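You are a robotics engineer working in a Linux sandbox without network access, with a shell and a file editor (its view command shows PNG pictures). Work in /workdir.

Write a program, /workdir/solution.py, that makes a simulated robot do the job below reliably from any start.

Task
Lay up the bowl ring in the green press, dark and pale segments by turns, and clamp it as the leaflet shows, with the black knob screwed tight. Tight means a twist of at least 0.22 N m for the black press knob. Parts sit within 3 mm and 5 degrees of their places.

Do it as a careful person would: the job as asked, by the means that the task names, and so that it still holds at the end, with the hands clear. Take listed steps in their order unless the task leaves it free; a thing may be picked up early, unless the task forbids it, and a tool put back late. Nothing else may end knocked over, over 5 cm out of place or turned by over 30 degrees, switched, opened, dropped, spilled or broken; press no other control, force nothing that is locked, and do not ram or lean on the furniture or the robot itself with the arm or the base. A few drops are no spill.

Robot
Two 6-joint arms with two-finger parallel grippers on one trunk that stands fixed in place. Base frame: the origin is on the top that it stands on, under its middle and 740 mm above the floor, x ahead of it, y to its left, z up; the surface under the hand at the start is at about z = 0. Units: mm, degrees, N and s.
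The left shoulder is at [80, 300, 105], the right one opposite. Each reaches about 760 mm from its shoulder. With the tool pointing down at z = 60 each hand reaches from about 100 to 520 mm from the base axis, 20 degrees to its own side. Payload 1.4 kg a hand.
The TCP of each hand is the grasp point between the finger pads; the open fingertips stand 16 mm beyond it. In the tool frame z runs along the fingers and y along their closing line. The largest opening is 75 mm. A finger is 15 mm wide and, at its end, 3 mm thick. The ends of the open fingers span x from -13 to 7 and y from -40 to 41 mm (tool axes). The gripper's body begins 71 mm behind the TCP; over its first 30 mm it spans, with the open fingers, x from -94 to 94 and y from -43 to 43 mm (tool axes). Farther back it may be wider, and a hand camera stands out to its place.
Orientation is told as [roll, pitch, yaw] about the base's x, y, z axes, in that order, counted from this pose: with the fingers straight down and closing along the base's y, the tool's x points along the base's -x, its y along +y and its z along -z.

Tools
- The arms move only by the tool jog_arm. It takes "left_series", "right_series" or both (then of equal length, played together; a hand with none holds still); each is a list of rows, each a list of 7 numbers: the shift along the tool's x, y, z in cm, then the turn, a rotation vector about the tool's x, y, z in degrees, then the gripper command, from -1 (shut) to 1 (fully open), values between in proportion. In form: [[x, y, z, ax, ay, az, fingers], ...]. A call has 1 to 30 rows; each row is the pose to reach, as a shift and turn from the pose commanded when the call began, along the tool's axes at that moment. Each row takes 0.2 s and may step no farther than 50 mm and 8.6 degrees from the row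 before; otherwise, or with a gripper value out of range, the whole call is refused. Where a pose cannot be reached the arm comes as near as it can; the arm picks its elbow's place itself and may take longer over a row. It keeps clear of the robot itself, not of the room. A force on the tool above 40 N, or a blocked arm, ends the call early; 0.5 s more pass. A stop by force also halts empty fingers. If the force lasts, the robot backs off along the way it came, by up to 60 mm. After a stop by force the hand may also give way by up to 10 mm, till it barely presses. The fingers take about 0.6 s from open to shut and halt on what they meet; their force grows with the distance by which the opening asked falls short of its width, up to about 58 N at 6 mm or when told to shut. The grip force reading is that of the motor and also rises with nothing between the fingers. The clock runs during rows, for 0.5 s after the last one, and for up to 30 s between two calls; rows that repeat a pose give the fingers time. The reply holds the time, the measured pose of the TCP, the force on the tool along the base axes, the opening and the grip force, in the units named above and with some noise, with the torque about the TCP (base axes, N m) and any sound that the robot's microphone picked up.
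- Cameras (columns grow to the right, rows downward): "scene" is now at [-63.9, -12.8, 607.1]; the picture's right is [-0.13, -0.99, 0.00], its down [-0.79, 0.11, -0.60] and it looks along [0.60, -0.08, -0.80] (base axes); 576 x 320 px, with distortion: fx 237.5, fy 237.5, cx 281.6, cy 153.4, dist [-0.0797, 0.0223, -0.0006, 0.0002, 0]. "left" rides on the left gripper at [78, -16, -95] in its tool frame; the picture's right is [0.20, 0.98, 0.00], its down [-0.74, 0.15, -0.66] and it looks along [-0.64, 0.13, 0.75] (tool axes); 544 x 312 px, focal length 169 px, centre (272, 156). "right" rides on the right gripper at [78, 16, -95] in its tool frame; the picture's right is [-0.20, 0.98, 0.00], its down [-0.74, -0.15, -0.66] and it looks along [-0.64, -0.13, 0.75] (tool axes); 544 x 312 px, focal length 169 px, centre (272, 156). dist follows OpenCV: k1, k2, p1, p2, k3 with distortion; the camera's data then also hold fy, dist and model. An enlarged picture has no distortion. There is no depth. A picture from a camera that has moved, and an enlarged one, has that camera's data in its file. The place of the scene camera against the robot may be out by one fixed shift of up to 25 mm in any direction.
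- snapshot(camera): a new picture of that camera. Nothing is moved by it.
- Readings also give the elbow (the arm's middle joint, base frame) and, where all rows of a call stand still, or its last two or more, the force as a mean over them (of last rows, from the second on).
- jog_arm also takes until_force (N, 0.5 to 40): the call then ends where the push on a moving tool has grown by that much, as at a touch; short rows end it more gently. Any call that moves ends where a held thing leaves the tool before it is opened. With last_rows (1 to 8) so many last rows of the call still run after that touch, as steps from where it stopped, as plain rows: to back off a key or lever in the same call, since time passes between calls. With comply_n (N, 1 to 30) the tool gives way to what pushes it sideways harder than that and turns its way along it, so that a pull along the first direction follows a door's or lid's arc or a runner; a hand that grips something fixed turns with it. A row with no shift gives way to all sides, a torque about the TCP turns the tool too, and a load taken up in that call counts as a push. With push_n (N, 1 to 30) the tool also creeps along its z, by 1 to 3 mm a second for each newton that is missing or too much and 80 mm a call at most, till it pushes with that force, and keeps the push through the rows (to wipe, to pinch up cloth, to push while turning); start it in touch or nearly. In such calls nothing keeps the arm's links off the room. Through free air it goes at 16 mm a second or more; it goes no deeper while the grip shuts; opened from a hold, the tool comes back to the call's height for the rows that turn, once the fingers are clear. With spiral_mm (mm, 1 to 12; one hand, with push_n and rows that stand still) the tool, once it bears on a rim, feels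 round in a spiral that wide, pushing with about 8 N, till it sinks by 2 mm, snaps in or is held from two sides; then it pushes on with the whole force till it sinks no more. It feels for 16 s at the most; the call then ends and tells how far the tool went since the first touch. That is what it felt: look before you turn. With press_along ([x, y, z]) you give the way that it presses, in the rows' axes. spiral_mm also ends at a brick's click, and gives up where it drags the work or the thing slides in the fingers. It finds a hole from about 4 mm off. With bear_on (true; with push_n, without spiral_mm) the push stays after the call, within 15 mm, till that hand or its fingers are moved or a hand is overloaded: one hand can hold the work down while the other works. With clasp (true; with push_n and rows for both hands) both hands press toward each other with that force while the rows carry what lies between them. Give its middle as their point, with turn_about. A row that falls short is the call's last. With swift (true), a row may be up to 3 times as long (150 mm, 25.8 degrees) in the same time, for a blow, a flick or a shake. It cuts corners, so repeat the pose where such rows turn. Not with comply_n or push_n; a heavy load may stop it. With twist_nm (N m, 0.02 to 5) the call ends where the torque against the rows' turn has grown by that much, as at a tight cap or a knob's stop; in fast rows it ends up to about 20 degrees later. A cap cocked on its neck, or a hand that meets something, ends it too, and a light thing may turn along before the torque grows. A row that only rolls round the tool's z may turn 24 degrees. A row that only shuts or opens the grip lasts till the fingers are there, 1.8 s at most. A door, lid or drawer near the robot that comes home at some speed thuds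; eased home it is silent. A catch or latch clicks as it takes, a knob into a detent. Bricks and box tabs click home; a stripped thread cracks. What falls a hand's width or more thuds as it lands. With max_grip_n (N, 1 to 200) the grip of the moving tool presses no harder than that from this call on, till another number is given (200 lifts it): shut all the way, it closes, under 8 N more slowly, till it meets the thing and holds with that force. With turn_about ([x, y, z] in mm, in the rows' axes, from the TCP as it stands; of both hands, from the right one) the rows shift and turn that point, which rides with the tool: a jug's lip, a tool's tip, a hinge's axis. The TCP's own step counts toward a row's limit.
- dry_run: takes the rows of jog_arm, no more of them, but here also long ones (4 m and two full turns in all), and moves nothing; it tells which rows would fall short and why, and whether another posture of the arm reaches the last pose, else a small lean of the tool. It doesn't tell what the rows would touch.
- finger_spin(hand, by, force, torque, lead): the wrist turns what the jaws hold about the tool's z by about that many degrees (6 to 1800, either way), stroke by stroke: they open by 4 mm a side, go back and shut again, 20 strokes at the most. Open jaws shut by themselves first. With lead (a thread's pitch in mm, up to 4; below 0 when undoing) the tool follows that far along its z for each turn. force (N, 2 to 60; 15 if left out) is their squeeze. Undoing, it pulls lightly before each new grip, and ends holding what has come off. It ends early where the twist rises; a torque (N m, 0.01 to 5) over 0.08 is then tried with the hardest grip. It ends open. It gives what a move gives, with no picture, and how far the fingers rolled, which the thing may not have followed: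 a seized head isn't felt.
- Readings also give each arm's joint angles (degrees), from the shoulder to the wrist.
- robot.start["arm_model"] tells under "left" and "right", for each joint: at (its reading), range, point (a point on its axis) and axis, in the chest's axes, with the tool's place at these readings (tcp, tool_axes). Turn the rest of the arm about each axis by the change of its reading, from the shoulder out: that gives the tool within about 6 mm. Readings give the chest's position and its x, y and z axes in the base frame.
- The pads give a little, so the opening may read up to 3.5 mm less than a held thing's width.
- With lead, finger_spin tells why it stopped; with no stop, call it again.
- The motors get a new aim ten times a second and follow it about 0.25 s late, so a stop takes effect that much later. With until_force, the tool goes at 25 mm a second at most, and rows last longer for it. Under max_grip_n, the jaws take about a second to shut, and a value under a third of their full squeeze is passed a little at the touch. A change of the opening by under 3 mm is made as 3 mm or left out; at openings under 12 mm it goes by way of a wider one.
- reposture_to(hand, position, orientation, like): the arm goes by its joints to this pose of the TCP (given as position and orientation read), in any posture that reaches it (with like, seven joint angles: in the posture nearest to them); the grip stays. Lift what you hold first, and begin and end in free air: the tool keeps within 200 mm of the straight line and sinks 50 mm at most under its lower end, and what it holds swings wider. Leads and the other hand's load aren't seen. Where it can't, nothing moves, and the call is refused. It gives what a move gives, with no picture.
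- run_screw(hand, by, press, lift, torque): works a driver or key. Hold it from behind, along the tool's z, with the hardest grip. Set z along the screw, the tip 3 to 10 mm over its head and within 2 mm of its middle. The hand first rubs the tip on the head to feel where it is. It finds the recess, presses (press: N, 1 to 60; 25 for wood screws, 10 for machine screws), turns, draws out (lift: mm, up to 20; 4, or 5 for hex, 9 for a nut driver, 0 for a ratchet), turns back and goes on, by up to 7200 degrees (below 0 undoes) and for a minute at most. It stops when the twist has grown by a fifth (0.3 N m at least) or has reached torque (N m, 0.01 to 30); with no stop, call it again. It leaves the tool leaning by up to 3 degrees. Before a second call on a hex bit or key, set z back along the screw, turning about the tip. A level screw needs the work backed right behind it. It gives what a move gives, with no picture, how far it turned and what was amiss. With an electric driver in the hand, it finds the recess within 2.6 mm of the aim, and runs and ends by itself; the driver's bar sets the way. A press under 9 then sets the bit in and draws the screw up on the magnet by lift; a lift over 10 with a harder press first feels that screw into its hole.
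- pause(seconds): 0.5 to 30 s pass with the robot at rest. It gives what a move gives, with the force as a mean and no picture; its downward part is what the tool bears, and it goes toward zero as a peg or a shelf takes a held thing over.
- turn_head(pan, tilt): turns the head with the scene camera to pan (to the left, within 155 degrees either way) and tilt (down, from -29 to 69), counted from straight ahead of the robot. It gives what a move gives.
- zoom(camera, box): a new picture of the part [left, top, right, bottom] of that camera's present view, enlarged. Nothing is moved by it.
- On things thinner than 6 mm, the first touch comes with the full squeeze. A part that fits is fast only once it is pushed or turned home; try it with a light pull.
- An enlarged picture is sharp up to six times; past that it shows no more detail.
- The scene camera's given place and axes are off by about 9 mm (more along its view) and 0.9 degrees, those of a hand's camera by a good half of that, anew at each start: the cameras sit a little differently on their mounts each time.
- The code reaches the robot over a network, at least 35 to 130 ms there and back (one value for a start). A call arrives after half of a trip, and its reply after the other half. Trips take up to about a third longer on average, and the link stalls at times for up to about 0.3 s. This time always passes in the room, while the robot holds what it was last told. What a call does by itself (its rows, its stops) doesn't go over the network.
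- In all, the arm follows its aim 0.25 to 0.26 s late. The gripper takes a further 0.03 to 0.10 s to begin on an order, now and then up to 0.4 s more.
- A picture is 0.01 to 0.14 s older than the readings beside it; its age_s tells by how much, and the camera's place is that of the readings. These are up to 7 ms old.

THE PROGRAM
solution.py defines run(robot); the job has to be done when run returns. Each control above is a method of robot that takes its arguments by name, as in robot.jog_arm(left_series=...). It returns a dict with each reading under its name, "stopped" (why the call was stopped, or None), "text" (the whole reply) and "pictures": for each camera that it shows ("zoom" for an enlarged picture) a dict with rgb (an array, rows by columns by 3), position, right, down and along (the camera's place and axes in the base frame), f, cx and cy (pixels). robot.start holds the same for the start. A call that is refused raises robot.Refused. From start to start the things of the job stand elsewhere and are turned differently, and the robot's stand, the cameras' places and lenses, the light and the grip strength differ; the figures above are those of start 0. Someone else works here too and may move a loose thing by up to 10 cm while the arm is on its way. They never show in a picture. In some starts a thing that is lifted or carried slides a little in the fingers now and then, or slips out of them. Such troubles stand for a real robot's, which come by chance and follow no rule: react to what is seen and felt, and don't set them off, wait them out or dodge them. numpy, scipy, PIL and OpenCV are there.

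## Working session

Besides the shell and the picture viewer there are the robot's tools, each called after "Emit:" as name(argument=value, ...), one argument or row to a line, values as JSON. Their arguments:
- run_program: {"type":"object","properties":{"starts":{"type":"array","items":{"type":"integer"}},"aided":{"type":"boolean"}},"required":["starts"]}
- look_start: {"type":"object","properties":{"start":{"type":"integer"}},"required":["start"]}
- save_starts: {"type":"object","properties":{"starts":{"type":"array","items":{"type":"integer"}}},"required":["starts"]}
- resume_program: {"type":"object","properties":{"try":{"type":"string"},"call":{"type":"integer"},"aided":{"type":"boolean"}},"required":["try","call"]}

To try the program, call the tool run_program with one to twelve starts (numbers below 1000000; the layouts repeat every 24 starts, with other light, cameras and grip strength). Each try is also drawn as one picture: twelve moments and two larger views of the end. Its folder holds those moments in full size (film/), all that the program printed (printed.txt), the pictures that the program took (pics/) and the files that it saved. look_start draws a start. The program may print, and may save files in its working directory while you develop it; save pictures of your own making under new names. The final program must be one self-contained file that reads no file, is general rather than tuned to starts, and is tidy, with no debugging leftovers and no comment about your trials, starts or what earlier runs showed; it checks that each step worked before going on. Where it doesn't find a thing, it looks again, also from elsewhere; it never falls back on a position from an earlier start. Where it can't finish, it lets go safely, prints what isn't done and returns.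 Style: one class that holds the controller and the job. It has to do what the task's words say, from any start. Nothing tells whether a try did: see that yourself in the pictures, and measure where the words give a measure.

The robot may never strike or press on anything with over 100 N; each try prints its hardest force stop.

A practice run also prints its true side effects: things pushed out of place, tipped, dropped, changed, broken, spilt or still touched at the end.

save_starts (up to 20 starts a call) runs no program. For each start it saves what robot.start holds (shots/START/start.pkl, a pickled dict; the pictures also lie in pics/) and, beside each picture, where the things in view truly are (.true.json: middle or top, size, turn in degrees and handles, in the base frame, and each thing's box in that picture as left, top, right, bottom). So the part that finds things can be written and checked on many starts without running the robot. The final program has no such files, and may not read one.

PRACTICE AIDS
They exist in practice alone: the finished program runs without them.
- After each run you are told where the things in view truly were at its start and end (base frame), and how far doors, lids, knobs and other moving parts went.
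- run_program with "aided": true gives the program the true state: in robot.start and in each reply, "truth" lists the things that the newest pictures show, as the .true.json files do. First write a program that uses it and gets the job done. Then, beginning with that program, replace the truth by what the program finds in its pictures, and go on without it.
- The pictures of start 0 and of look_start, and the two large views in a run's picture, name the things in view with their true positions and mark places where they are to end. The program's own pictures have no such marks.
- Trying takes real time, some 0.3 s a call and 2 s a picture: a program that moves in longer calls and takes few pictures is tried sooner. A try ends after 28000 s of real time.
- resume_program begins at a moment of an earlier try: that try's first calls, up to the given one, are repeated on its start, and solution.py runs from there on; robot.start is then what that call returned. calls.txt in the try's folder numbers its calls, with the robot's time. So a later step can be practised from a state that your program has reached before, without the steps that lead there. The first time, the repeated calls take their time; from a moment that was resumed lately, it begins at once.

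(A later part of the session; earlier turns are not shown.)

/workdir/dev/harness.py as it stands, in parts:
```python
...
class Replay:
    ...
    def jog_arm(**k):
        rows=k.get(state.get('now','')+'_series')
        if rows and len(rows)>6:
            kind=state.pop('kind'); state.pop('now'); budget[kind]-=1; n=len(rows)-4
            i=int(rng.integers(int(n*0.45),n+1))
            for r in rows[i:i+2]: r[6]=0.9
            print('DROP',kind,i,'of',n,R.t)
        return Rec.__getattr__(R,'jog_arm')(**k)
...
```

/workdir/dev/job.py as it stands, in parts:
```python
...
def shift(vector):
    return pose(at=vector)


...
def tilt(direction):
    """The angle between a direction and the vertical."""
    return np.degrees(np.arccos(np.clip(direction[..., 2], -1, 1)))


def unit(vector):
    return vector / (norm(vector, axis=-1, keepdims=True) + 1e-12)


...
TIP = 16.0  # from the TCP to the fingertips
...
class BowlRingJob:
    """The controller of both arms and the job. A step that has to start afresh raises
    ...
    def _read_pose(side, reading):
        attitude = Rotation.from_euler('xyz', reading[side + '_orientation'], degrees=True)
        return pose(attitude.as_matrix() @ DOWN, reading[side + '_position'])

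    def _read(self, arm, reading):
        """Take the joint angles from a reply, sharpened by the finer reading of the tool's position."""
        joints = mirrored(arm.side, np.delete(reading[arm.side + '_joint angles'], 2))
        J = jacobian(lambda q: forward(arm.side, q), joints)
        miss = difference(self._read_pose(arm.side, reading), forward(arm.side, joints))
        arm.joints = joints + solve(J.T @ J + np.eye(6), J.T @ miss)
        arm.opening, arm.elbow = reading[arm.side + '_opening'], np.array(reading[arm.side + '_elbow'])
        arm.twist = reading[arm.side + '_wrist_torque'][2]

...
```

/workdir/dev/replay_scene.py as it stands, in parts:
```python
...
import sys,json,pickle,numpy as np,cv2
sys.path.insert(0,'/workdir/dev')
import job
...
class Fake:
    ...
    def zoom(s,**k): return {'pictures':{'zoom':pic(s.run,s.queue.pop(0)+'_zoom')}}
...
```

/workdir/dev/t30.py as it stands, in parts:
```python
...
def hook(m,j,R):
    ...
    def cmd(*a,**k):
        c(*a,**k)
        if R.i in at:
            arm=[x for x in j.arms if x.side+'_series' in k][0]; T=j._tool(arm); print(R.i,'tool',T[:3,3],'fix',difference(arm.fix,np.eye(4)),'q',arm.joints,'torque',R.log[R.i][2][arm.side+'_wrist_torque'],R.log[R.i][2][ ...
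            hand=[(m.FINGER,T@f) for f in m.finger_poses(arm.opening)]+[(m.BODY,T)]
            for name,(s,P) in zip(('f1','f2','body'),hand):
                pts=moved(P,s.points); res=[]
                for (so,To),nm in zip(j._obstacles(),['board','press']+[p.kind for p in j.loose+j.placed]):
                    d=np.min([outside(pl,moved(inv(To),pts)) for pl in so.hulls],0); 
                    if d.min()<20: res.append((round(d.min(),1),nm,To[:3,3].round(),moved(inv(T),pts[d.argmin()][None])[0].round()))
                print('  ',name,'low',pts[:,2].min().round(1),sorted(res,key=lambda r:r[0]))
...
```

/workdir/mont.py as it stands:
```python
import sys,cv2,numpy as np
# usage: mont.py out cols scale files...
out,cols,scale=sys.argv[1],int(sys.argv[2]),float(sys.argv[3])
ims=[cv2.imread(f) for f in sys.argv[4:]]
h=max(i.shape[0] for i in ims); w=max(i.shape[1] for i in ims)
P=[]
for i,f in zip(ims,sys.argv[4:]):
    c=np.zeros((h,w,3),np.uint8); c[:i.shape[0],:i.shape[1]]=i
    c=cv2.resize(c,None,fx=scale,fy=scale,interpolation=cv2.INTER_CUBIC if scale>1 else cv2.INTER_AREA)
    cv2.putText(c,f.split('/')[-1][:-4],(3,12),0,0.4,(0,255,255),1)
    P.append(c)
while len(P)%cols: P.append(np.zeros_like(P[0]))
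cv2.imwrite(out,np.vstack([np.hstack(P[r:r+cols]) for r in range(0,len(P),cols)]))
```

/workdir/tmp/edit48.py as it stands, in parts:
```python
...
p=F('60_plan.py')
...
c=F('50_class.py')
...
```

View /workdir/tmp/m.png

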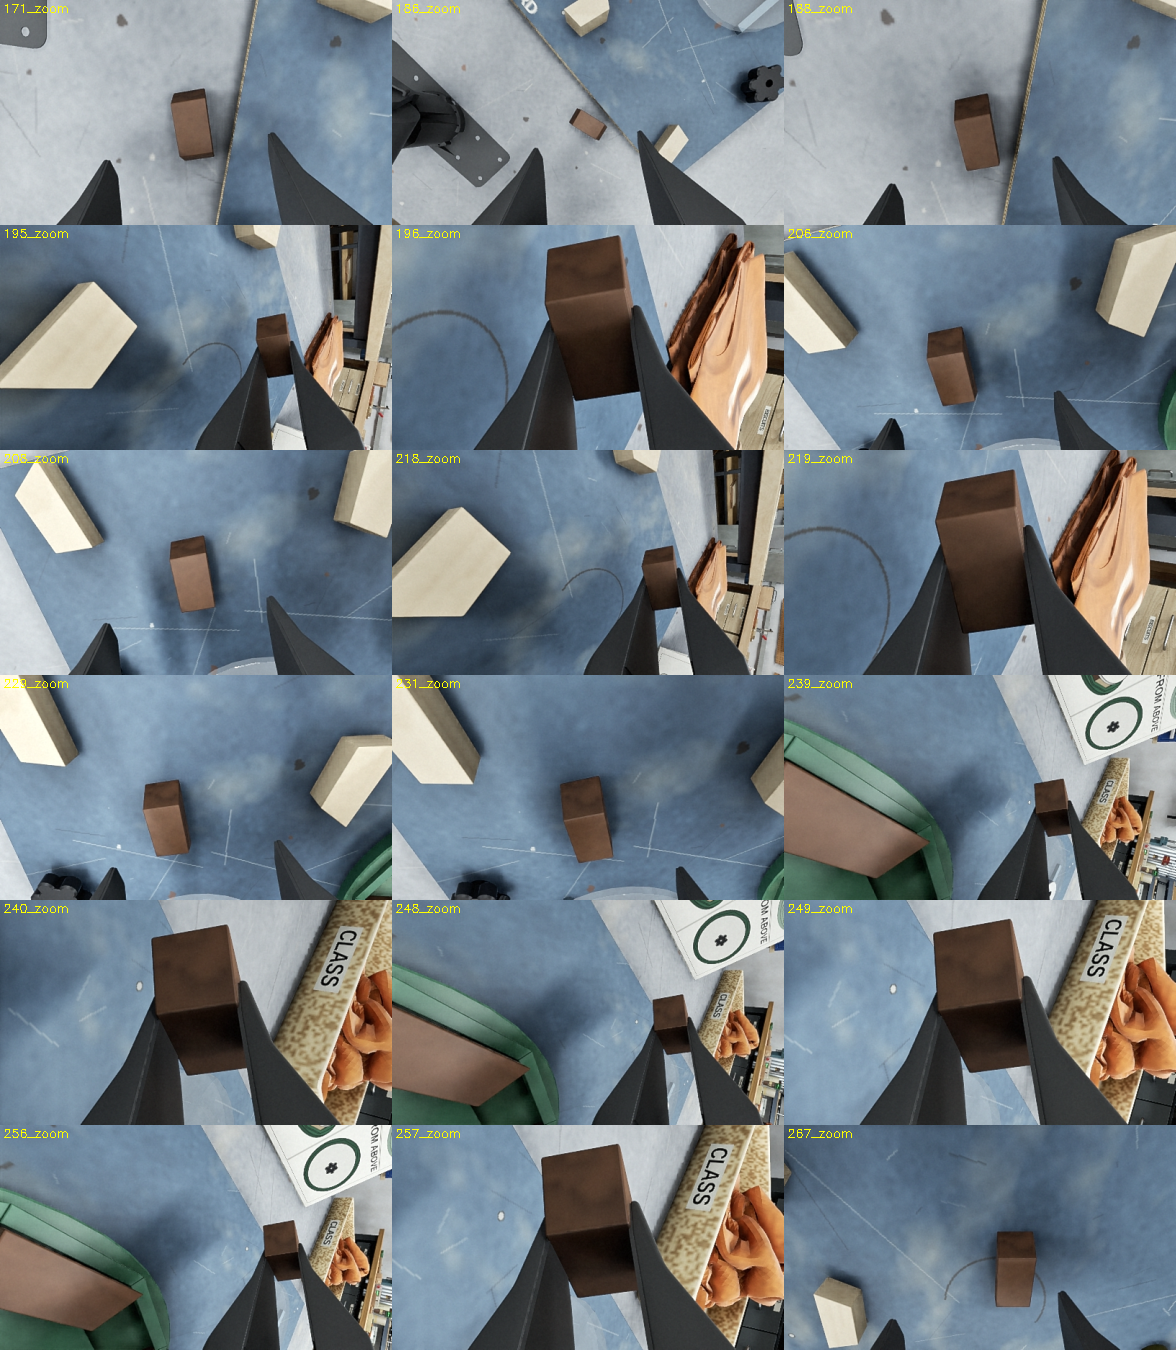

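```bash
cd /workdir && P=runs/031_start2421; python3 - <<'E'
import cv2,numpy as np
a=cv2.imread('/workdir/runs/031_start2421/film/06_329s.png'); print(a.shape)
h,w=a.shape[:2]; c=a[:int(h*0.75),int(w*0.25):int(w*0.85)]
cv2.imwrite('/workdir/tmp/m.png',cv2.resize(c,None,fx=900/c.shape[1],fy=900/c.shape[1],interpolation=cv2.INTER_CUBIC))
E
sed -n 66,137p src/10_geo.py; sed -n 88,129p src/20_solids.py; grep -h -A1 "  down " runs/02[5-9]_*/out.txt | grep "  down " | awk '$NF>55' | wc -l
```

```text
(400, 640, 3)


# --------------------------------------------------------------------------------- arm kinematics

SHOULDER = {'left': np.array([60, 300, 105.1]), 'right': np.array([60, -300, 105.1])}
UPPER_ARM, FOREARM, WRIST_LINK, FOREARM_BEND = 264.0, 252.25, 74.0, np.radians(13.76)
WRIST = np.array([-44, 0, -166.3])  # where the last two axes meet, in the tool frame
JOINT_RANGE = np.array([[-88, 88], [-60, 110], [34, 170], [-86, 86.5], [10, 170], [-116, 116]])
MAST_RADIUS, SHOULDER_RADIUS = 60.0, 70.0  # how far a hand keeps from the head's mast and the other shoulder


def mirrored(side, joints):
    """The left arm's joint angles are counted here as on the right arm; this converts either way."""
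    return joints * [-1, 1, 1, 1, -1, -1] + [0, 0, 0, 0, 180, 0] if side == 'left' else joints


def forward(side, joints):
    """The tool's pose at the given joint angles."""
    a, b, c, d, e, f = np.radians(np.moveaxis(joints, -1, 0))[..., None]
    out, across = np.cos(a) * X + np.sin(a) * Y, np.cos(a) * Y - np.sin(a) * X
    upper, fore, link = (np.sin(t) * out + np.cos(t) * Z for t in (b, b + c - FOREARM_BEND, b + c + d))
    z = np.cos(e) * across + np.sin(e) * link
    x = np.cross(across, link)
    x = np.cos(f) * x + np.sin(f) * np.cross(z, x)
    axes = np.stack([x, np.cross(z, x), z], -1)
    wrist = SHOULDER[side] + 20 * out + UPPER_ARM * upper + FOREARM * fore + WRIST_LINK * link
    return pose(axes, wrist - axes @ WRIST)


def inverse(side, T):
    """The joint angles that give a pose of the tool, whether or not they lie within their ranges."""
    def dot(u, v):
        return (u * v).sum(-1, keepdims=True)

    x, z = T[..., :3, 0], T[..., :3, 2]
    wrist = T[..., :3, 3] + T[..., :3, :3] @ WRIST - SHOULDER[side]
    a = np.arctan2(wrist[..., 1:2], wrist[..., :1])
    out, across = np.cos(a) * X + np.sin(a) * Y, np.cos(a) * Y - np.sin(a) * X
    pitch = np.arctan2(dot(z, out), z[..., 2:]) % (2 * np.pi)
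    link = np.sin(pitch) * out + np.cos(pitch) * Z
    x0 = np.cross(across, link)
    reach, height = dot(wrist - WRIST_LINK * link, out) - 20, (wrist - WRIST_LINK * link)[..., 2:]
    cosine = (reach ** 2 + height ** 2 - UPPER_ARM ** 2 - FOREARM ** 2) / (2 * UPPER_ARM * FOREARM)
    c = np.arccos(np.clip(cosine, -1, 1))
    b = np.arctan2(reach, height) - np.arctan2(FOREARM * np.sin(c), UPPER_ARM + FOREARM * cosine)
    c = c + FOREARM_BEND
    e = np.arccos(np.clip(dot(z, across), -1, 1))
    f = np.arctan2(dot(x, np.cross(z, x0)), dot(x, x0))
    return np.degrees(np.concatenate([a, b, c, pitch - b - c, e, f], -1))


def folded(swing):
    """The joint angles that hold the hand high and near, at an angle of the first joint."""
    return np.array([swing, -12, 78, 80, 90, 0])


def fold_room(joints):
    """How much further the elbow can fold before the hand meets the arm."""
    return 149 + 6 * ramp(abs(joints[..., 5]), 40, 85) - joints[..., 2] - 0.3 * joints[..., 3]


def leeway(joints):
    """How far the joint nearest to the end of its range is from it; negative if out of reach."""
    return np.minimum(np.minimum(joints - JOINT_RANGE[:, 0], JOINT_RANGE[:, 1] - joints).min(-1), fold_room(joints))


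def in_range(joints, beyond=0.0):
    """The nearest joint angles that lie no more than so far beyond their ranges."""
    joints = np.clip(joints, JOINT_RANGE[:, 0] - beyond, JOINT_RANGE[:, 1] + beyond)
    joints[..., 2] += np.minimum(fold_room(joints) + beyond, 0)
    return joints

    return [turn(angle * Z) for angle in np.arange(0, span, step)]


BOARD = make_solid([prism(BOARD_SIZE / 2 * [[1, 1], [-1, 1], [-1, -1], [1, -1]], 0, BOARD_TOP)], 8,
                   keep=lambda points, along: points[:, 2] > BOARD_TOP - 0.1)
PRESS = make_press()
PRESS_BASE = make_solid(PRESS.pieces[:1], 4)

# A segment's x points out of the ring and its y along it. `rests` are the ways a part can lie on
# a level top, `guesses` the attitudes that a picture is searched for.
SEGMENT = make_solid([prism([[10.9, -24], [10.9, 24], [-10.9, 16.95], [-10.9, -16.95]], -10.9, 10.9)], 2)
SEGMENT.rests = [np.eye(4), turn(90 * Y), turn(-90 * Y), turn(90 * X) @ turn(-18 * Z)]
SEGMENT.guesses = np.array([lean @ spin @ rest for lean in leanings([27], 6) for rest in SEGMENT.rests[:3]
                            for spin in spins(360 if rest[2, 2] > 0.5 else 180, 15)]
                           + [spin @ SEGMENT.rests[3] for spin in spins(360, 15)])
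COLLAR = make_solid([cylinder(13, -5, 5, 0.7)], 2, holes=[(5, 1), (-5, -1)])
COLLAR.guesses = np.array(leanings([22, 45, 67, 90], 16))
KNOB = make_solid([cylinder(16.5, -3, 11, 1.2), cylinder(11, -11, -3, 0.5)]
                  + [cylinder(6.5, -3, 11, 1.5, 18) + np.r_[at, 0] for at in polygon(15.5, 6)], 3,
                  holes=[(11, 1), (-11, -1)])
KNOB.guesses = np.array([lean @ spin for lean in leanings([20], 8) + [turn(180 * X)] for spin in spins(60, 15)]
                        + [heading @ turn(angle * X) @ spin for angle in (38, 55, 72, 90, 115)
                           for heading in spins(360, 15) for spin in spins(60, 30)])
PLATE = make_solid([cylinder(78, -12, -4), cylinder(HUB_RADIUS, -4, 12, 0.8, 32)], 3, holes=[(12, 1)])
PLATE.guesses = np.array(leanings([14, 28, 40], 12))
SOLIDS = {'dark': SEGMENT, 'pale': SEGMENT, 'plate': PLATE, 'collar': COLLAR, 'knob': KNOB}
OPAQUE = SOLIDS | {'plate': make_solid(PLATE.pieces[1:], 3)}  # what of each part hides other things
NAMES = {'dark': 'dark segment', 'pale': 'pale segment', 'plate': 'clear plate', 'collar': 'brass collar',
         'knob': 'black knob'}

# A finger in the tool frame, with its pad at y = 0: (z, x from, x to, thickness) from the tip back.
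FINGER_SECTIONS = np.array([[16, -5.5, 6.5, 2], [-20, -37, 6.5, 6], [-37, -58, 7, 12], [-48, -94, 7.5, 18],
                            [-66, -95, 8, 23]])
FINGER = make_solid([np.array([[x, y, z] for z, x0, x1, thick in FINGER_SECTIONS[i:i + 2]
                               for x in (x0, x1) for y in (0, thick)]) for i in range(4)], 4)


def finger_poses(opening):
    """The two fingers in the tool frame; the second is the mirror image of the first."""
    return [mirror @ shift(opening / 2 * Y) for mirror in (np.eye(4), np.diag([1.0, -1, 1, 1]))]


22
```

View /workdir/tmp/m.png

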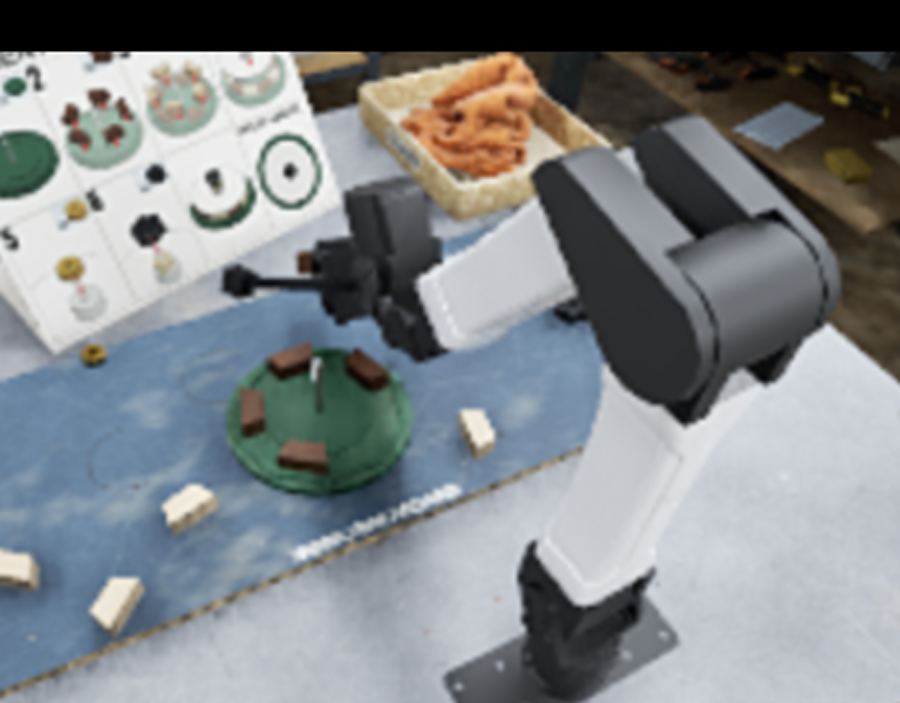

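```bash
cd /workdir && cat > tmp/t60.py <<'E'
import glob,re
for f in sorted(glob.glob('/workdir/runs/02[3-9]_*/out.txt')):
    L=open(f).read().split('\n')
    for i,l in enumerate(L):
        if l.startswith('  down') and int(l.split()[-1])>55:
            head=[x for x in L[:i] if re.match(r'(dark|pale|collar|knob|plate) ',x)][-1]
            load=[x for x in L[:i] if x.startswith('  load')][-1:]
            nxt=[x for x in L[i+1:] if not x.startswith('  ')][:1]
            print(f.split('/')[-2][:3],f.split('start')[1][:-8],head.split(']')[0].replace('  ',' '),'|',re.sub(' +',' ',l[7:]),'|',re.sub(' +',' ',load[0].split('[')[1]) if load else '','->',re.sub(' +',' ',nxt[0])[:48] if nxt else '')
E
python3 tmp/t60.py
```

```text
023 11 pale right [ 228. -290.  12. | [ 3.1 2.8 -0.7 1.7 -2.4 -0.1] 61 |  3.2 -0.1 -0.2 2. 4.4 0.8] -> pale right [ 296. -467. 29.] direct 3.4 17 377.6
025 10 dark left [245. 309. 11. | [-1. -0.4 1.8 0.1 -0.4 0. ] 60 | -2.4 0.3 1.1 -3.2 1. 1. ] -> dark left [476. 359. 24.] transfer 15.6 14 173.1
025 10 dark left [476. 359. 24. | [ 1.2 1.3 2.9 0.5 -0.6 0.4] 63 |  0.8 -0.3 -1. 0.5 1.5 0.2] -> dark left [461. 294. 23.] direct 0.2 4 200.3
025 15 dark left [333. 514. 12. | [-0.3 -0.3 -3. 0.4 0.6 -0.1] 63 | -0.7 -1. 0.7 0.1 1.4 -0.1] -> dark left [332. 4. 25.] direct 0.2 4 165.8
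025 19 dark right [ 254. -458.  14. | [-3.4 -0.5 -2.4 -0.9 0.7 0.3] 63 |  0.8 -0. 1.5 -0. -0.9 -0.1] -> dark right [368. -3. 27.] direct 0.6 1 167.7
027 29 pale left [ 264. -132.  11. | [ 0.3 2.4 -0.7 0. 0.1 0.1] 63 |  1.5 -0.5 -0.9 0.3 0.6 0.2] -> pale left [333. -34. 24.] transfer 15.6 14 395.9
027 29 pale left [333. -34. 24. | [-0.9 1.3 -0.5 0.2 0.1 0. ] 62 | -0.7 -0.5 -0.5 1.1 0.8 0.1] -> pale left [320. -12. 24.] direct 0.4 0 429.7
027 30 pale left [249. 399. 11. | [ 1.1 0.5 1. 0.6 -0. -0.1] 63 |  2.1 -0.3 0.3 0.1 1.2 0.2] -> pale left [404. 401. 25.] direct 0.3 0 376.1
027 32 pale left [235. -80. 12. | [-1.5 3.7 -1.2 1.1 0.7 0.2] 63 | -0.7 0.7 -1.3 -0.4 0.7 -0.1] -> pale left [303. -18. 24.] direct 0.4 4 337.6
027 34 dark left [256. 286. 10. | [ 1. -0.2 0.4 0. -0.2 -0.2] 61 | -0.9 0.8 1.1 -1.6 3.5 0.6] -> dark left [492. 373. 24.] direct 0.1 4 191.0
027 35 pale right [ 202. -290.  11. | [-1.5 -0.7 0.1 -0.2 0.6 0.5] 61 |  1.2 -0.7 -0.2 1.8 -0.6 -0.2] -> pale right [366. -48. 26.] direct 0.3 0 330.9
027 37 dark right [245. -74. 13. | [ 0.9 -0.5 0.5 -0.5 -0.6 -0.3] 63 |  0. -0.5 -0.8 -0.2 -0.2 -0.6] -> dark right [ 359. -443. 24.] direct 0.1 0 64.8
027 41 pale left [380. 527.  9. | [-1. -0.5 1.7 -0. 0. 0.2] 62 |  0.3 -0.6 -0.7 0.8 0.7 0.8] -> pale left [427. 445. 25.] direct 0.8 11 404.3
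027 42 pale left [252. -21. 12. | [-1.6 2.5 -1.2 0.6 0.6 0. ] 63 | -0.1 -0.4 -0.4 0.3 0.8 0.1] -> pale left [318. -12. 26.] direct 0.3 4 471.2
029 48 dark right [416. -44. 25. | [-3. 3.3 -2.8 0.9 0.7 0.1] 63 | -2.9 0.2 0.1 -0.1 1.2 1. ] -> dark right [ 381. -497. 25.] transfer 16.6 18 21
029 48 dark right [ 381. -497.  25. | [-0.5 -1.5 0.9 -0.8 0. -0.4] 63 |  1.8 0.3 -0.9 -0.3 -0.5 0.5] -> dark right [ 369. -504. 25.] direct 0.8 0 238.6
029 51 dark right [306. -65. 28. | [ 1.6 -1.3 2.6 -1.2 -0.4 -0.2] 61 | -0. -0.5 -0.6 -1.6 0. -0.5] -> dark right [ 356. -435. 25.] direct 0.1 0 184.6
029 52 pale right [ 504. -121.  25. | [-4.4 3. -0.3 0.3 -0.2 0.3] 63 | -2.4 -0.3 -0. -0.1 1.3 0.4] -> pale right [367. -34. 25.] direct 0.7 0 492.0
029 53 pale left [ 255. -139.  11. | [-1.3 2.4 -1.2 0.7 0.5 -0.1] 63 |  0. 0.7 -1.2 0.2 0.6 0.1] -> pale left [327. -45. 24.] transfer 14.9 18 510.4
029 53 pale left [327. -45. 24. | [-1. 1.9 -0.1 0.1 0.1 -0.1] 63 | -1.2 0.5 -1.4 0.4 1.9 0.6] -> pale left [314. -18. 25.] direct 0.3 0 533.4
029 54 pale left [260. 419. 10. | [-1.3 -0.1 1.4 0.7 0. 0.5] 62 |  1.4 -1.1 -1.1 1.1 -0.8 0.3] -> pale left [419. 422. 24.] direct 0.1 4 420.8
029 57 dark right [ 302. -122.  26. | [ 1.4 -1.8 1.5 -1.2 0.3 -0.4] 62 | -0.5 0.4 -0.9 -1.3 0.1 -0.3] -> dark right [ 331. -490. 25.] direct 0.4 0 188.8
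029 57 pale right [ 276. -156.  26. | [ 1.9 -3.4 -0.8 -0.7 -0.3 -0.8] 62 |  0.4 0.1 -1. -0.6 -0.8 -0.3] -> pale right [266. 14. 26.] direct 0.3 0 421.8
```

```bash
cd /workdir && cat > tmp/t61.py <<'E'
import sys,glob,re; sys.path.insert(0,'/workdir/dev')
from replay_scene import *
FAIL={('025',10,0),('027',29,0),('029',48,0),('029',53,0)}
for f in sorted(glob.glob('/workdir/runs/02[5-9]_*/log.pkl')):
    if not any(l.startswith('  down') and int(l.split()[-1])>55 for l in open(f.replace('log.pkl','out.txt'))): continue
    run,s=f.split('/')[-2][:3],int(f.split('start')[1][:-8]); log=pickle.load(open(f,'rb')); n=0
    J=[e for e in log if e[0]=='jog_arm']
    for i in range(2,len(J)-3):
        side=[k for k in J[i][1] if k.endswith('series')][0][:-7]; r0,r1=J[i-1][2],J[i][2]
        T0=BowlRingJob._read_pose(side,r0)
        if 17<r0[side+'_opening']<25 and 27<r1[side+'_opening']<40 and tilt(-T0[:3,2])>52:
            fw=unit(T0[:3,2]*[1,1,0]); F=np.c_[fw,np.cross(Z,fw),Z]; base=(T0@shift(TIP*Z))[:3,3]
            P=[((BowlRingJob._read_pose(side,J[k][2])@shift(TIP*Z))[:3,3]-base)@F for k in (i-3,i-2,i,i+1,i+2)]
            print('FAIL' if (run,s,n) in FAIL else 'ok  ',run,s,f"sl {tilt(-T0[:3,2]):.0f} xz {T0[2,0]:.2f} yz {T0[2,1]:.2f} op {r0[side+'_opening']:.0f}>{r1[side+'_opening']:.0f}",' '.join(f'({p[0]:.0f},{p[1]:.0f},{p[2]:.1f})' for p in P),'Fz',J[i-2][2][side+'_ft_force'][2],r1[side+'_ft_force'][2]); n+=1
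E
python3 tmp/t61.py
```

```text
FAIL 025 10 sl 62 xz -0.02 yz 0.88 op 21>32 (-3,-1,0.2) (-1,-1,-0.9) (3,-0,6.0) (-19,2,8.8) (-25,3,42.8) Fz 4.1 0.2
ok   025 10 sl 62 xz -0.01 yz -0.89 op 21>32 (-1,1,1.5) (-0,0,-1.2) (1,0,0.8) (-23,4,0.6) (-28,7,29.7) Fz 4.1 0.8
ok   025 15 sl 64 xz 0.05 yz -0.90 op 21>32 (-3,1,-0.3) (-0,0,-0.8) (0,0,0.0) (-25,0,-0.3) (-28,-1,36.8) Fz 4.2 0.2
ok   025 19 sl 66 xz -0.01 yz 0.91 op 21>32 (-3,-0,-0.3) (-0,0,-1.2) (0,-0,0.1) (-25,0,-0.1) (-29,-2,36.5) Fz 3.8 -0.6
FAIL 027 29 sl 66 xz 0.02 yz -0.92 op 21>32 (-2,1,-0.4) (-1,0,-1.1) (0,0,0.2) (-25,-1,0.6) (-31,-2,35.0) Fz 4.6 -0.2
ok   027 29 sl 66 xz 0.02 yz -0.91 op 21>32 (-2,0,-0.4) (-0,-0,-1.1) (0,0,0.3) (-24,-1,0.5) (-30,-2,35.5) Fz 3.2 0.5
ok   027 30 sl 64 xz 0.00 yz -0.90 op 21>32 (-2,-0,0.2) (-0,-0,-0.9) (0,0,0.1) (-24,-0,0.1) (-29,1,31.2) Fz 4.3 0.7
ok   027 32 sl 62 xz 0.07 yz 0.88 op 21>32 (-4,1,-0.3) (-1,0,-0.8) (0,-0,0.1) (-23,-1,-0.2) (-28,-1,32.4) Fz 5.8 -0.2
ok   027 34 sl 64 xz -0.02 yz 0.90 op 21>33 (-2,0,-0.2) (-1,-0,-1.1) (-0,-0,0.0) (-26,1,-0.7) (-32,2,31.6) Fz 4.4 1.0
ok   027 35 sl 63 xz -0.06 yz -0.89 op 21>32 (-3,-1,-0.3) (-0,-1,-1.1) (0,0,0.7) (-24,2,0.8) (-30,3,31.8) Fz 5.3 0.3
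ok   027 37 sl 62 xz 0.01 yz 0.88 op 21>32 (-1,-1,1.6) (-1,-1,-0.7) (0,0,0.1) (-23,-1,-0.2) (-20,-10,28.8) Fz 5.4 -1.0
ok   027 41 sl 59 xz -0.04 yz -0.86 op 21>32 (-3,1,0.2) (-0,0,-0.5) (0,0,0.0) (-24,1,-0.5) (-28,1,30.3) Fz 4.4 -0.1
ok   027 42 sl 62 xz 0.01 yz -0.89 op 21>32 (-4,1,-0.2) (-1,0,-0.7) (0,0,0.1) (-25,-0,-0.5) (-29,-0,34.1) Fz 5.2 -0.3
FAIL 029 48 sl 65 xz 0.00 yz 0.90 op 21>32 (-3,3,-0.7) (-0,0,-1.0) (2,1,4.6) (-22,0,6.8) (-28,-1,37.7) Fz 5.0 -0.1
ok   029 48 sl 64 xz 0.04 yz 0.90 op 21>32 (-1,-1,0.3) (-0,-0,-1.0) (1,0,1.1) (-22,1,2.0) (-28,-1,31.4) Fz 4.9 1.1
ok   029 51 sl 61 xz 0.02 yz 0.87 op 21>32 (-0,1,2.5) (0,1,-0.5) (-0,-0,0.1) (-19,-4,-0.9) (-21,-14,24.9) Fz 4.9 0.1
ok   029 52 sl 62 xz 0.02 yz 0.88 op 21>32 (-3,1,0.1) (-1,0,-0.7) (-0,0,0.8) (-23,1,1.3) (-27,2,32.8) Fz 4.8 0.4
FAIL 029 53 sl 67 xz 0.02 yz -0.92 op 21>32 (-3,1,-0.3) (-0,-0,-0.8) (-0,-0,0.1) (-25,-1,-0.4) (-30,-3,35.4) Fz 4.7 0.7
ok   029 53 sl 66 xz 0.00 yz -0.92 op 21>32 (-2,1,-0.1) (-1,-0,-0.9) (0,-0,0.2) (-23,0,0.8) (-28,-0,35.8) Fz 4.5 0.1
ok   029 54 sl 63 xz 0.01 yz -0.89 op 21>32 (-3,1,0.4) (-0,1,-0.8) (1,-0,1.2) (-23,3,1.2) (-28,7,31.9) Fz 5.1 1.5
ok   029 57 sl 61 xz 0.11 yz 0.87 op 21>32 (-0,0,1.7) (0,0,-0.4) (0,0,0.5) (-24,-3,1.0) (-29,-6,28.0) Fz 5.2 1.6
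ok   029 57 sl 62 xz 0.10 yz 0.88 op 21>32 (-2,-0,0.1) (-0,0,-1.0) (0,0,0.1) (-22,-1,-0.1) (-27,-2,29.4) Fz 4.4 0.7
```

```bash
cd /workdir && cat > tmp/t62.py <<'E'
import sys,glob,re; sys.path.insert(0,'/workdir/dev')
from replay_scene import *
out={}
for run in ('025_start10','027_start29'):
    log=pickle.load(open(f'/workdir/runs/{run}/log.pkl','rb'))
    for i in range(3,len(log)-3):
        if log[i][0]==log[i-1][0]=='jog_arm':
            side=[k for k in log[i][1] if k.endswith('series')][0][:-7]; r0,r1=log[i-1][2],log[i][2]; T0=BowlRingJob._read_pose(side,r0)
            if 17<r0[side+'_opening']<25 and 27<r1[side+'_opening']<40 and tilt(-T0[:3,2])>52:
                print(run,i,r0['t'],r1['t'],[l for l in open(f'/workdir/runs/{run}/calls.txt') if abs(float(l.split()[1])-log[i-3][2]['t'])<0.2],i-3)
                out[run]=(side,[e[1] for e in log[i-2:i+3]]); break
pickle.dump(out,open('/workdir/tmp/release.pkl','wb'))
E
python3 tmp/t62.py; cat > dev/e_release.py <<'E'
import pickle,numpy as np
def run(robot):
    D=pickle.load(open('/workdir/tmp/release.pkl','rb'))
    side,calls=D['025_start10' if robot.start['t']<250 else '027_start29']
    def shot(): robot.zoom(camera=side,box=[170,110,400,242])
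    shot()
    for k in calls:
        r=robot.jog_arm(**k); print(r[side+'_position'],r[side+'_opening'],r[side+'_ft_force']); shot()
E
cp dev/e_release.py solution.py
```

```text
025_start10 126 163.3 164.5 ['123 161.4 s jog_arm\n'] 123
027_start29 281 384.9 386.1 ['278 383.0 s jog_arm\n'] 278
```

Emit:
resume_program(
  try="025_start10",
  call=123,
  aided=true,
)

```text
start 10: the program ran to its end; ended at 167 s after 11 calls; force stops 0; side effects: none; picture: runs/038_start10/film.png
truly, at the start (base frame, mm): walnut segment middle [305.0, 456.0, 25.0], turned 32.0 degrees; maple segment middle [282.0, 367.0, 25.0], turned -61.0 degrees; walnut segment middle [245.0, 299.0, 11.0], turned 75.0 degrees; maple segment middle [396.0, 430.0, 25.0], turned 82.0 degrees; walnut segment middle [396.0, 355.0, 25.0], turned -96.0 degrees; maple segment middle [377.0, 283.0, 25.0], turned 99.0 degrees; walnut segment middle [480.0, 455.0, 25.0], turned -138.0 degrees; maple segment middle [287.0, -30.0, 25.0], turned 68.0 degrees; walnut segment middle [339.0, -94.0, 25.0], turned 110.0 degrees; maple segment middle [319.0, -200.0, 25.0], turned -85.0 degrees; clear press plate middle [510.0, -70.0, 33.0], turned -90.0 degrees; brass collar middle [627.0, 123.0, 13.0], turned 26.0 degrees; black press knob middle [447.0, -241.0, 20.0], turned -175.0 degrees; ring press middle [420.0, 130.0, 57.0], turned -90.0 degrees; bowl ring board middle [450.0, 130.0, 11.0], turned -90.0 degrees; bowl ring leaflet middle [768.0, 129.0, 133.0], turned -94.0 degrees
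truly, at the end (base frame, mm): walnut segment middle [440.0, 190.0, 39.0], turned -18.0 degrees; maple segment middle [282.0, 367.0, 25.0], turned -61.0 degrees; walnut segment middle [473.0, 350.0, 25.0], turned 105.0 degrees; maple segment middle [396.0, 430.0, 25.0], turned 82.0 degrees; walnut segment middle [439.0, 69.0, 39.0], turned -162.0 degrees; maple segment middle [365.0, 283.0, 25.0], turned 98.0 degrees; walnut segment middle [368.0, 92.0, 39.0], turned 126.0 degrees; maple segment middle [287.0, -30.0, 25.0], turned 68.0 degrees; walnut segment middle [368.0, 168.0, 39.0], turned 54.0 degrees; maple segment middle [319.0, -200.0, 25.0], turned -85.0 degrees; clear press plate middle [510.0, -70.0, 33.0], turned -90.0 degrees; brass collar middle [627.0, 123.0, 13.0], turned 26.0 degrees; black press knob middle [447.0, -241.0, 20.0], turned -175.0 degrees; ring press middle [420.0, 130.0, 57.0], turned -90.0 degrees; bowl ring board middle [450.0, 130.0, 11.0], turned -90.0 degrees; folded orange t-shirt middle [752.0, 580.0, 31.0], turned 91.0 degrees
[431.8, 352.0, 47.9] 21.1 [-2.4, 0.7, 4.0]
[432.1, 352.8, 48.9] 21.1 [-1.0, 0.0, 1.5]
[435.2, 353.1, 54.2] 32.0 [-0.2, 0.1, -0.2]
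[412.0, 352.8, 57.0] 32.0 [3.1, 0.6, -0.3]
[407.3, 352.9, 91.0] 32.0 [-0.4, 0.4, -2.1]
```

Emit:
resume_program(
  try="027_start29",
  call=278,
  aided=true,
)

```text
start 29: the program ran to its end; ended at 389 s after 11 calls; force stops 0; side effects: none; picture: runs/039_start29/film.png
truly, at the start (base frame, mm): walnut segment middle [326.0, 506.0, 11.0], turned 171.0 degrees; maple segment middle [260.0, 414.0, 11.0], turned 87.0 degrees; walnut segment middle [267.0, 332.0, 19.0], turned -59.0 degrees; maple segment middle [454.0, 474.0, 25.0], turned -44.0 degrees; walnut segment middle [386.0, 422.0, 25.0], turned -11.0 degrees; maple segment middle [396.0, 280.0, 25.0], turned -90.0 degrees; walnut segment middle [523.0, 463.0, 25.0], turned 116.0 degrees; maple segment middle [256.0, -23.0, 11.0], turned 9.0 degrees; walnut segment middle [325.0, -95.0, 25.0], turned 82.0 degrees; maple segment middle [258.0, -127.0, 11.0], turned 88.0 degrees; clear press plate middle [510.0, -70.0, 33.0], turned -90.0 degrees; brass collar middle [596.0, 41.0, 19.0], turned -16.0 degrees; black press knob middle [453.0, -212.0, 25.0], turned -122.0 degrees; wheel tray middle [230.0, 920.0, 163.0], turned 89.0 degrees; truck chassis middle [460.0, 900.0, 149.0], turned 92.0 degrees; truck chassis middle [460.0, 900.0, 167.0], turned 91.0 degrees
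truly, at the end (base frame, mm): walnut segment middle [438.0, 69.0, 39.0], turned -162.0 degrees; maple segment middle [356.0, 129.0, 39.0], turned 90.0 degrees; walnut segment middle [484.0, 129.0, 39.0], turned -91.0 degrees; maple segment middle [472.0, 167.0, 39.0], turned -55.0 degrees; walnut segment middle [441.0, 190.0, 39.0], turned -19.0 degrees; maple segment middle [471.0, 92.0, 39.0], turned -126.0 degrees; walnut segment middle [368.0, 167.0, 39.0], turned 55.0 degrees; maple segment middle [400.0, 191.0, 39.0], turned 18.0 degrees; walnut segment middle [370.0, 91.0, 39.0], turned 126.0 degrees; maple segment middle [325.0, -32.0, 25.0], turned -151.0 degrees; clear press plate middle [510.0, -70.0, 33.0], turned -90.0 degrees; brass collar middle [596.0, 41.0, 19.0], turned -16.0 degrees; black press knob middle [453.0, -212.0, 25.0], turned -122.0 degrees; ring press middle [420.0, 130.0, 57.0], turned -90.0 degrees; bowl ring board middle [450.0, 130.0, 11.0], turned -90.0 degrees
[297.1, -19.0, 54.8] 21.0 [-2.2, 2.2, 4.2]
[297.4, -19.4, 55.5] 21.0 [-0.4, 0.0, 1.2]
[297.5, -19.3, 55.7] 32.0 [0.0, 0.4, 0.5]
[276.0, -6.7, 55.4] 32.0 [2.4, -0.7, -1.4]
[270.4, -4.4, 90.1] 32.0 [1.0, 1.5, -3.1]
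```

```bash
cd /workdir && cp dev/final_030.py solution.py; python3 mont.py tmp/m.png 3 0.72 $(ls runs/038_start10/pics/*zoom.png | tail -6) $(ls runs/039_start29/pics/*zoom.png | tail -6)
```

```text
(no output)
```

View /workdir/tmp/m.png

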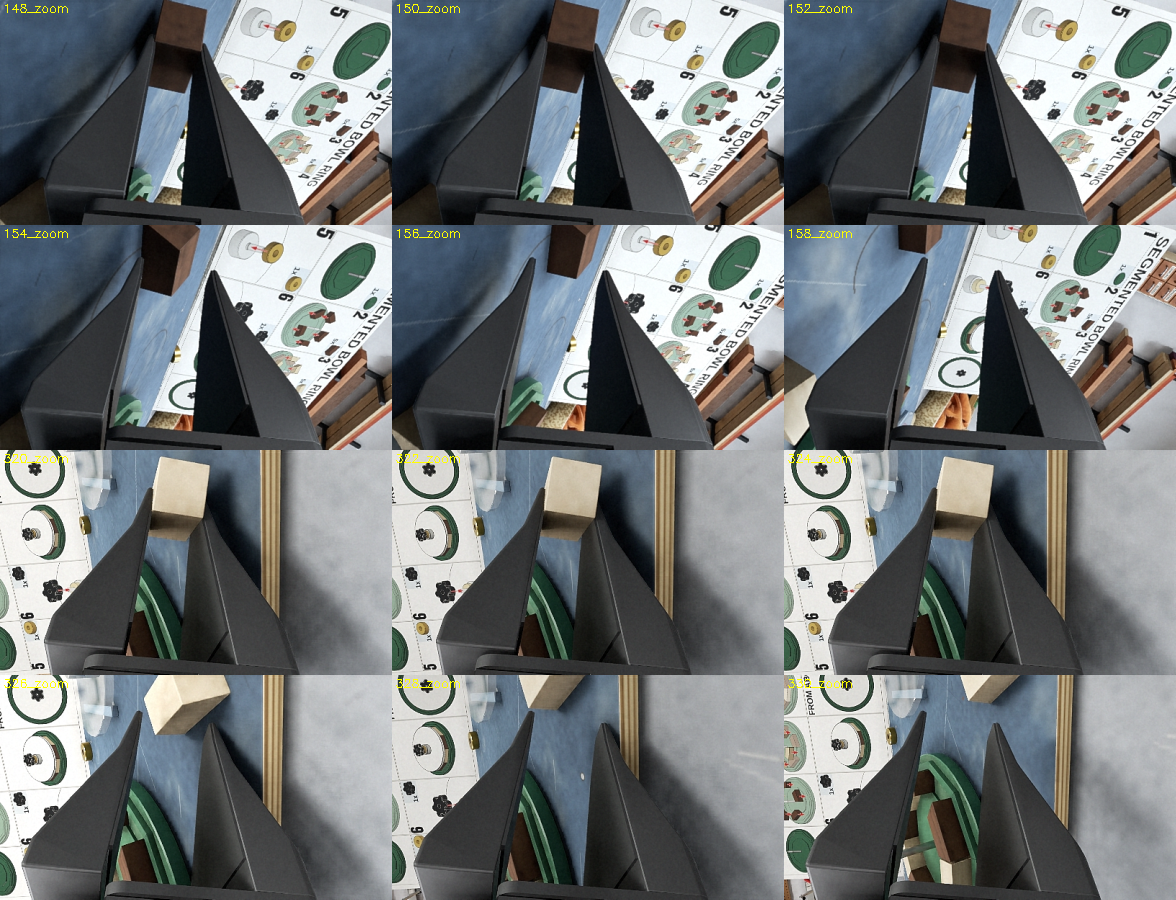

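```bash
cd /workdir && cat > dev/e_release.py <<'E'
import pickle,numpy as np
def run(robot):
    D=pickle.load(open('/workdir/tmp/release.pkl','rb'))
    side,calls=D['027_start29']
    def shot():
        tr=robot.zoom(camera=side,box=[170,70,400,202])['truth']; tr=tr['things'] if isinstance(tr,dict) else tr
        print([(t['centre'],t['tilt'],t['foot_top_z']) for t in tr if 'maple' in t['name'] and t['centre'][1]<20])
    shot()
    for k in calls[:3]:
        r=robot.jog_arm(**k); shot()
E
cp dev/e_release.py solution.py
```

```text
(no output)
```

Emit:
resume_program(
  try="027_start29",
  call=278,
  aided=true,
)

```text
start 29: the program ran to its end; ended at 387 s after 7 calls; force stops 0; side effects: none; picture: runs/040_start29/film.png
truly, at the start (base frame, mm): walnut segment middle [326.0, 506.0, 11.0], turned 171.0 degrees; maple segment middle [260.0, 414.0, 11.0], turned 87.0 degrees; walnut segment middle [267.0, 332.0, 19.0], turned -59.0 degrees; maple segment middle [454.0, 474.0, 25.0], turned -44.0 degrees; walnut segment middle [386.0, 422.0, 25.0], turned -11.0 degrees; maple segment middle [396.0, 280.0, 25.0], turned -90.0 degrees; walnut segment middle [523.0, 463.0, 25.0], turned 116.0 degrees; maple segment middle [256.0, -23.0, 11.0], turned 9.0 degrees; walnut segment middle [325.0, -95.0, 25.0], turned 82.0 degrees; maple segment middle [258.0, -127.0, 11.0], turned 88.0 degrees; clear press plate middle [510.0, -70.0, 33.0], turned -90.0 degrees; brass collar middle [596.0, 41.0, 19.0], turned -16.0 degrees; black press knob middle [453.0, -212.0, 25.0], turned -122.0 degrees; wheel tray middle [230.0, 920.0, 163.0], turned 89.0 degrees; truck chassis middle [460.0, 900.0, 149.0], turned 92.0 degrees; truck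 chassis middle [460.0, 900.0, 167.0], turned 91.0 degrees
truly, at the end (base frame, mm): walnut segment middle [438.0, 69.0, 39.0], turned -162.0 degrees; maple segment middle [356.0, 129.0, 39.0], turned 90.0 degrees; walnut segment middle [484.0, 129.0, 39.0], turned -91.0 degrees; maple segment middle [472.0, 167.0, 39.0], turned -55.0 degrees; walnut segment middle [441.0, 190.0, 39.0], turned -19.0 degrees; maple segment middle [471.0, 92.0, 39.0], turned -126.0 degrees; walnut segment middle [368.0, 167.0, 39.0], turned 55.0 degrees; maple segment middle [400.0, 191.0, 39.0], turned 18.0 degrees; walnut segment middle [370.0, 91.0, 39.0], turned 126.0 degrees; maple segment middle [325.0, -34.0, 25.0], turned -150.0 degrees; clear press plate middle [510.0, -70.0, 33.0], turned -90.0 degrees; brass collar middle [596.0, 41.0, 19.0], turned -16.0 degrees; black press knob middle [453.0, -212.0, 25.0], turned -122.0 degrees; ring press middle [420.0, 130.0, 57.0], turned -90.0 degrees; bowl ring board middle [450.0, 130.0, 11.0], turned -90.0 degrees
[([318.0, -16.0, 33.0], 28, [13.0, 52.0])]
[([320.0, -18.0, 33.0], 27, [13.0, 52.0])]
[([320.0, -18.0, 33.0], 27, [13.0, 52.0])]
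[([325.0, -34.0, 25.0], 90, [14.0, 36.0])]
```

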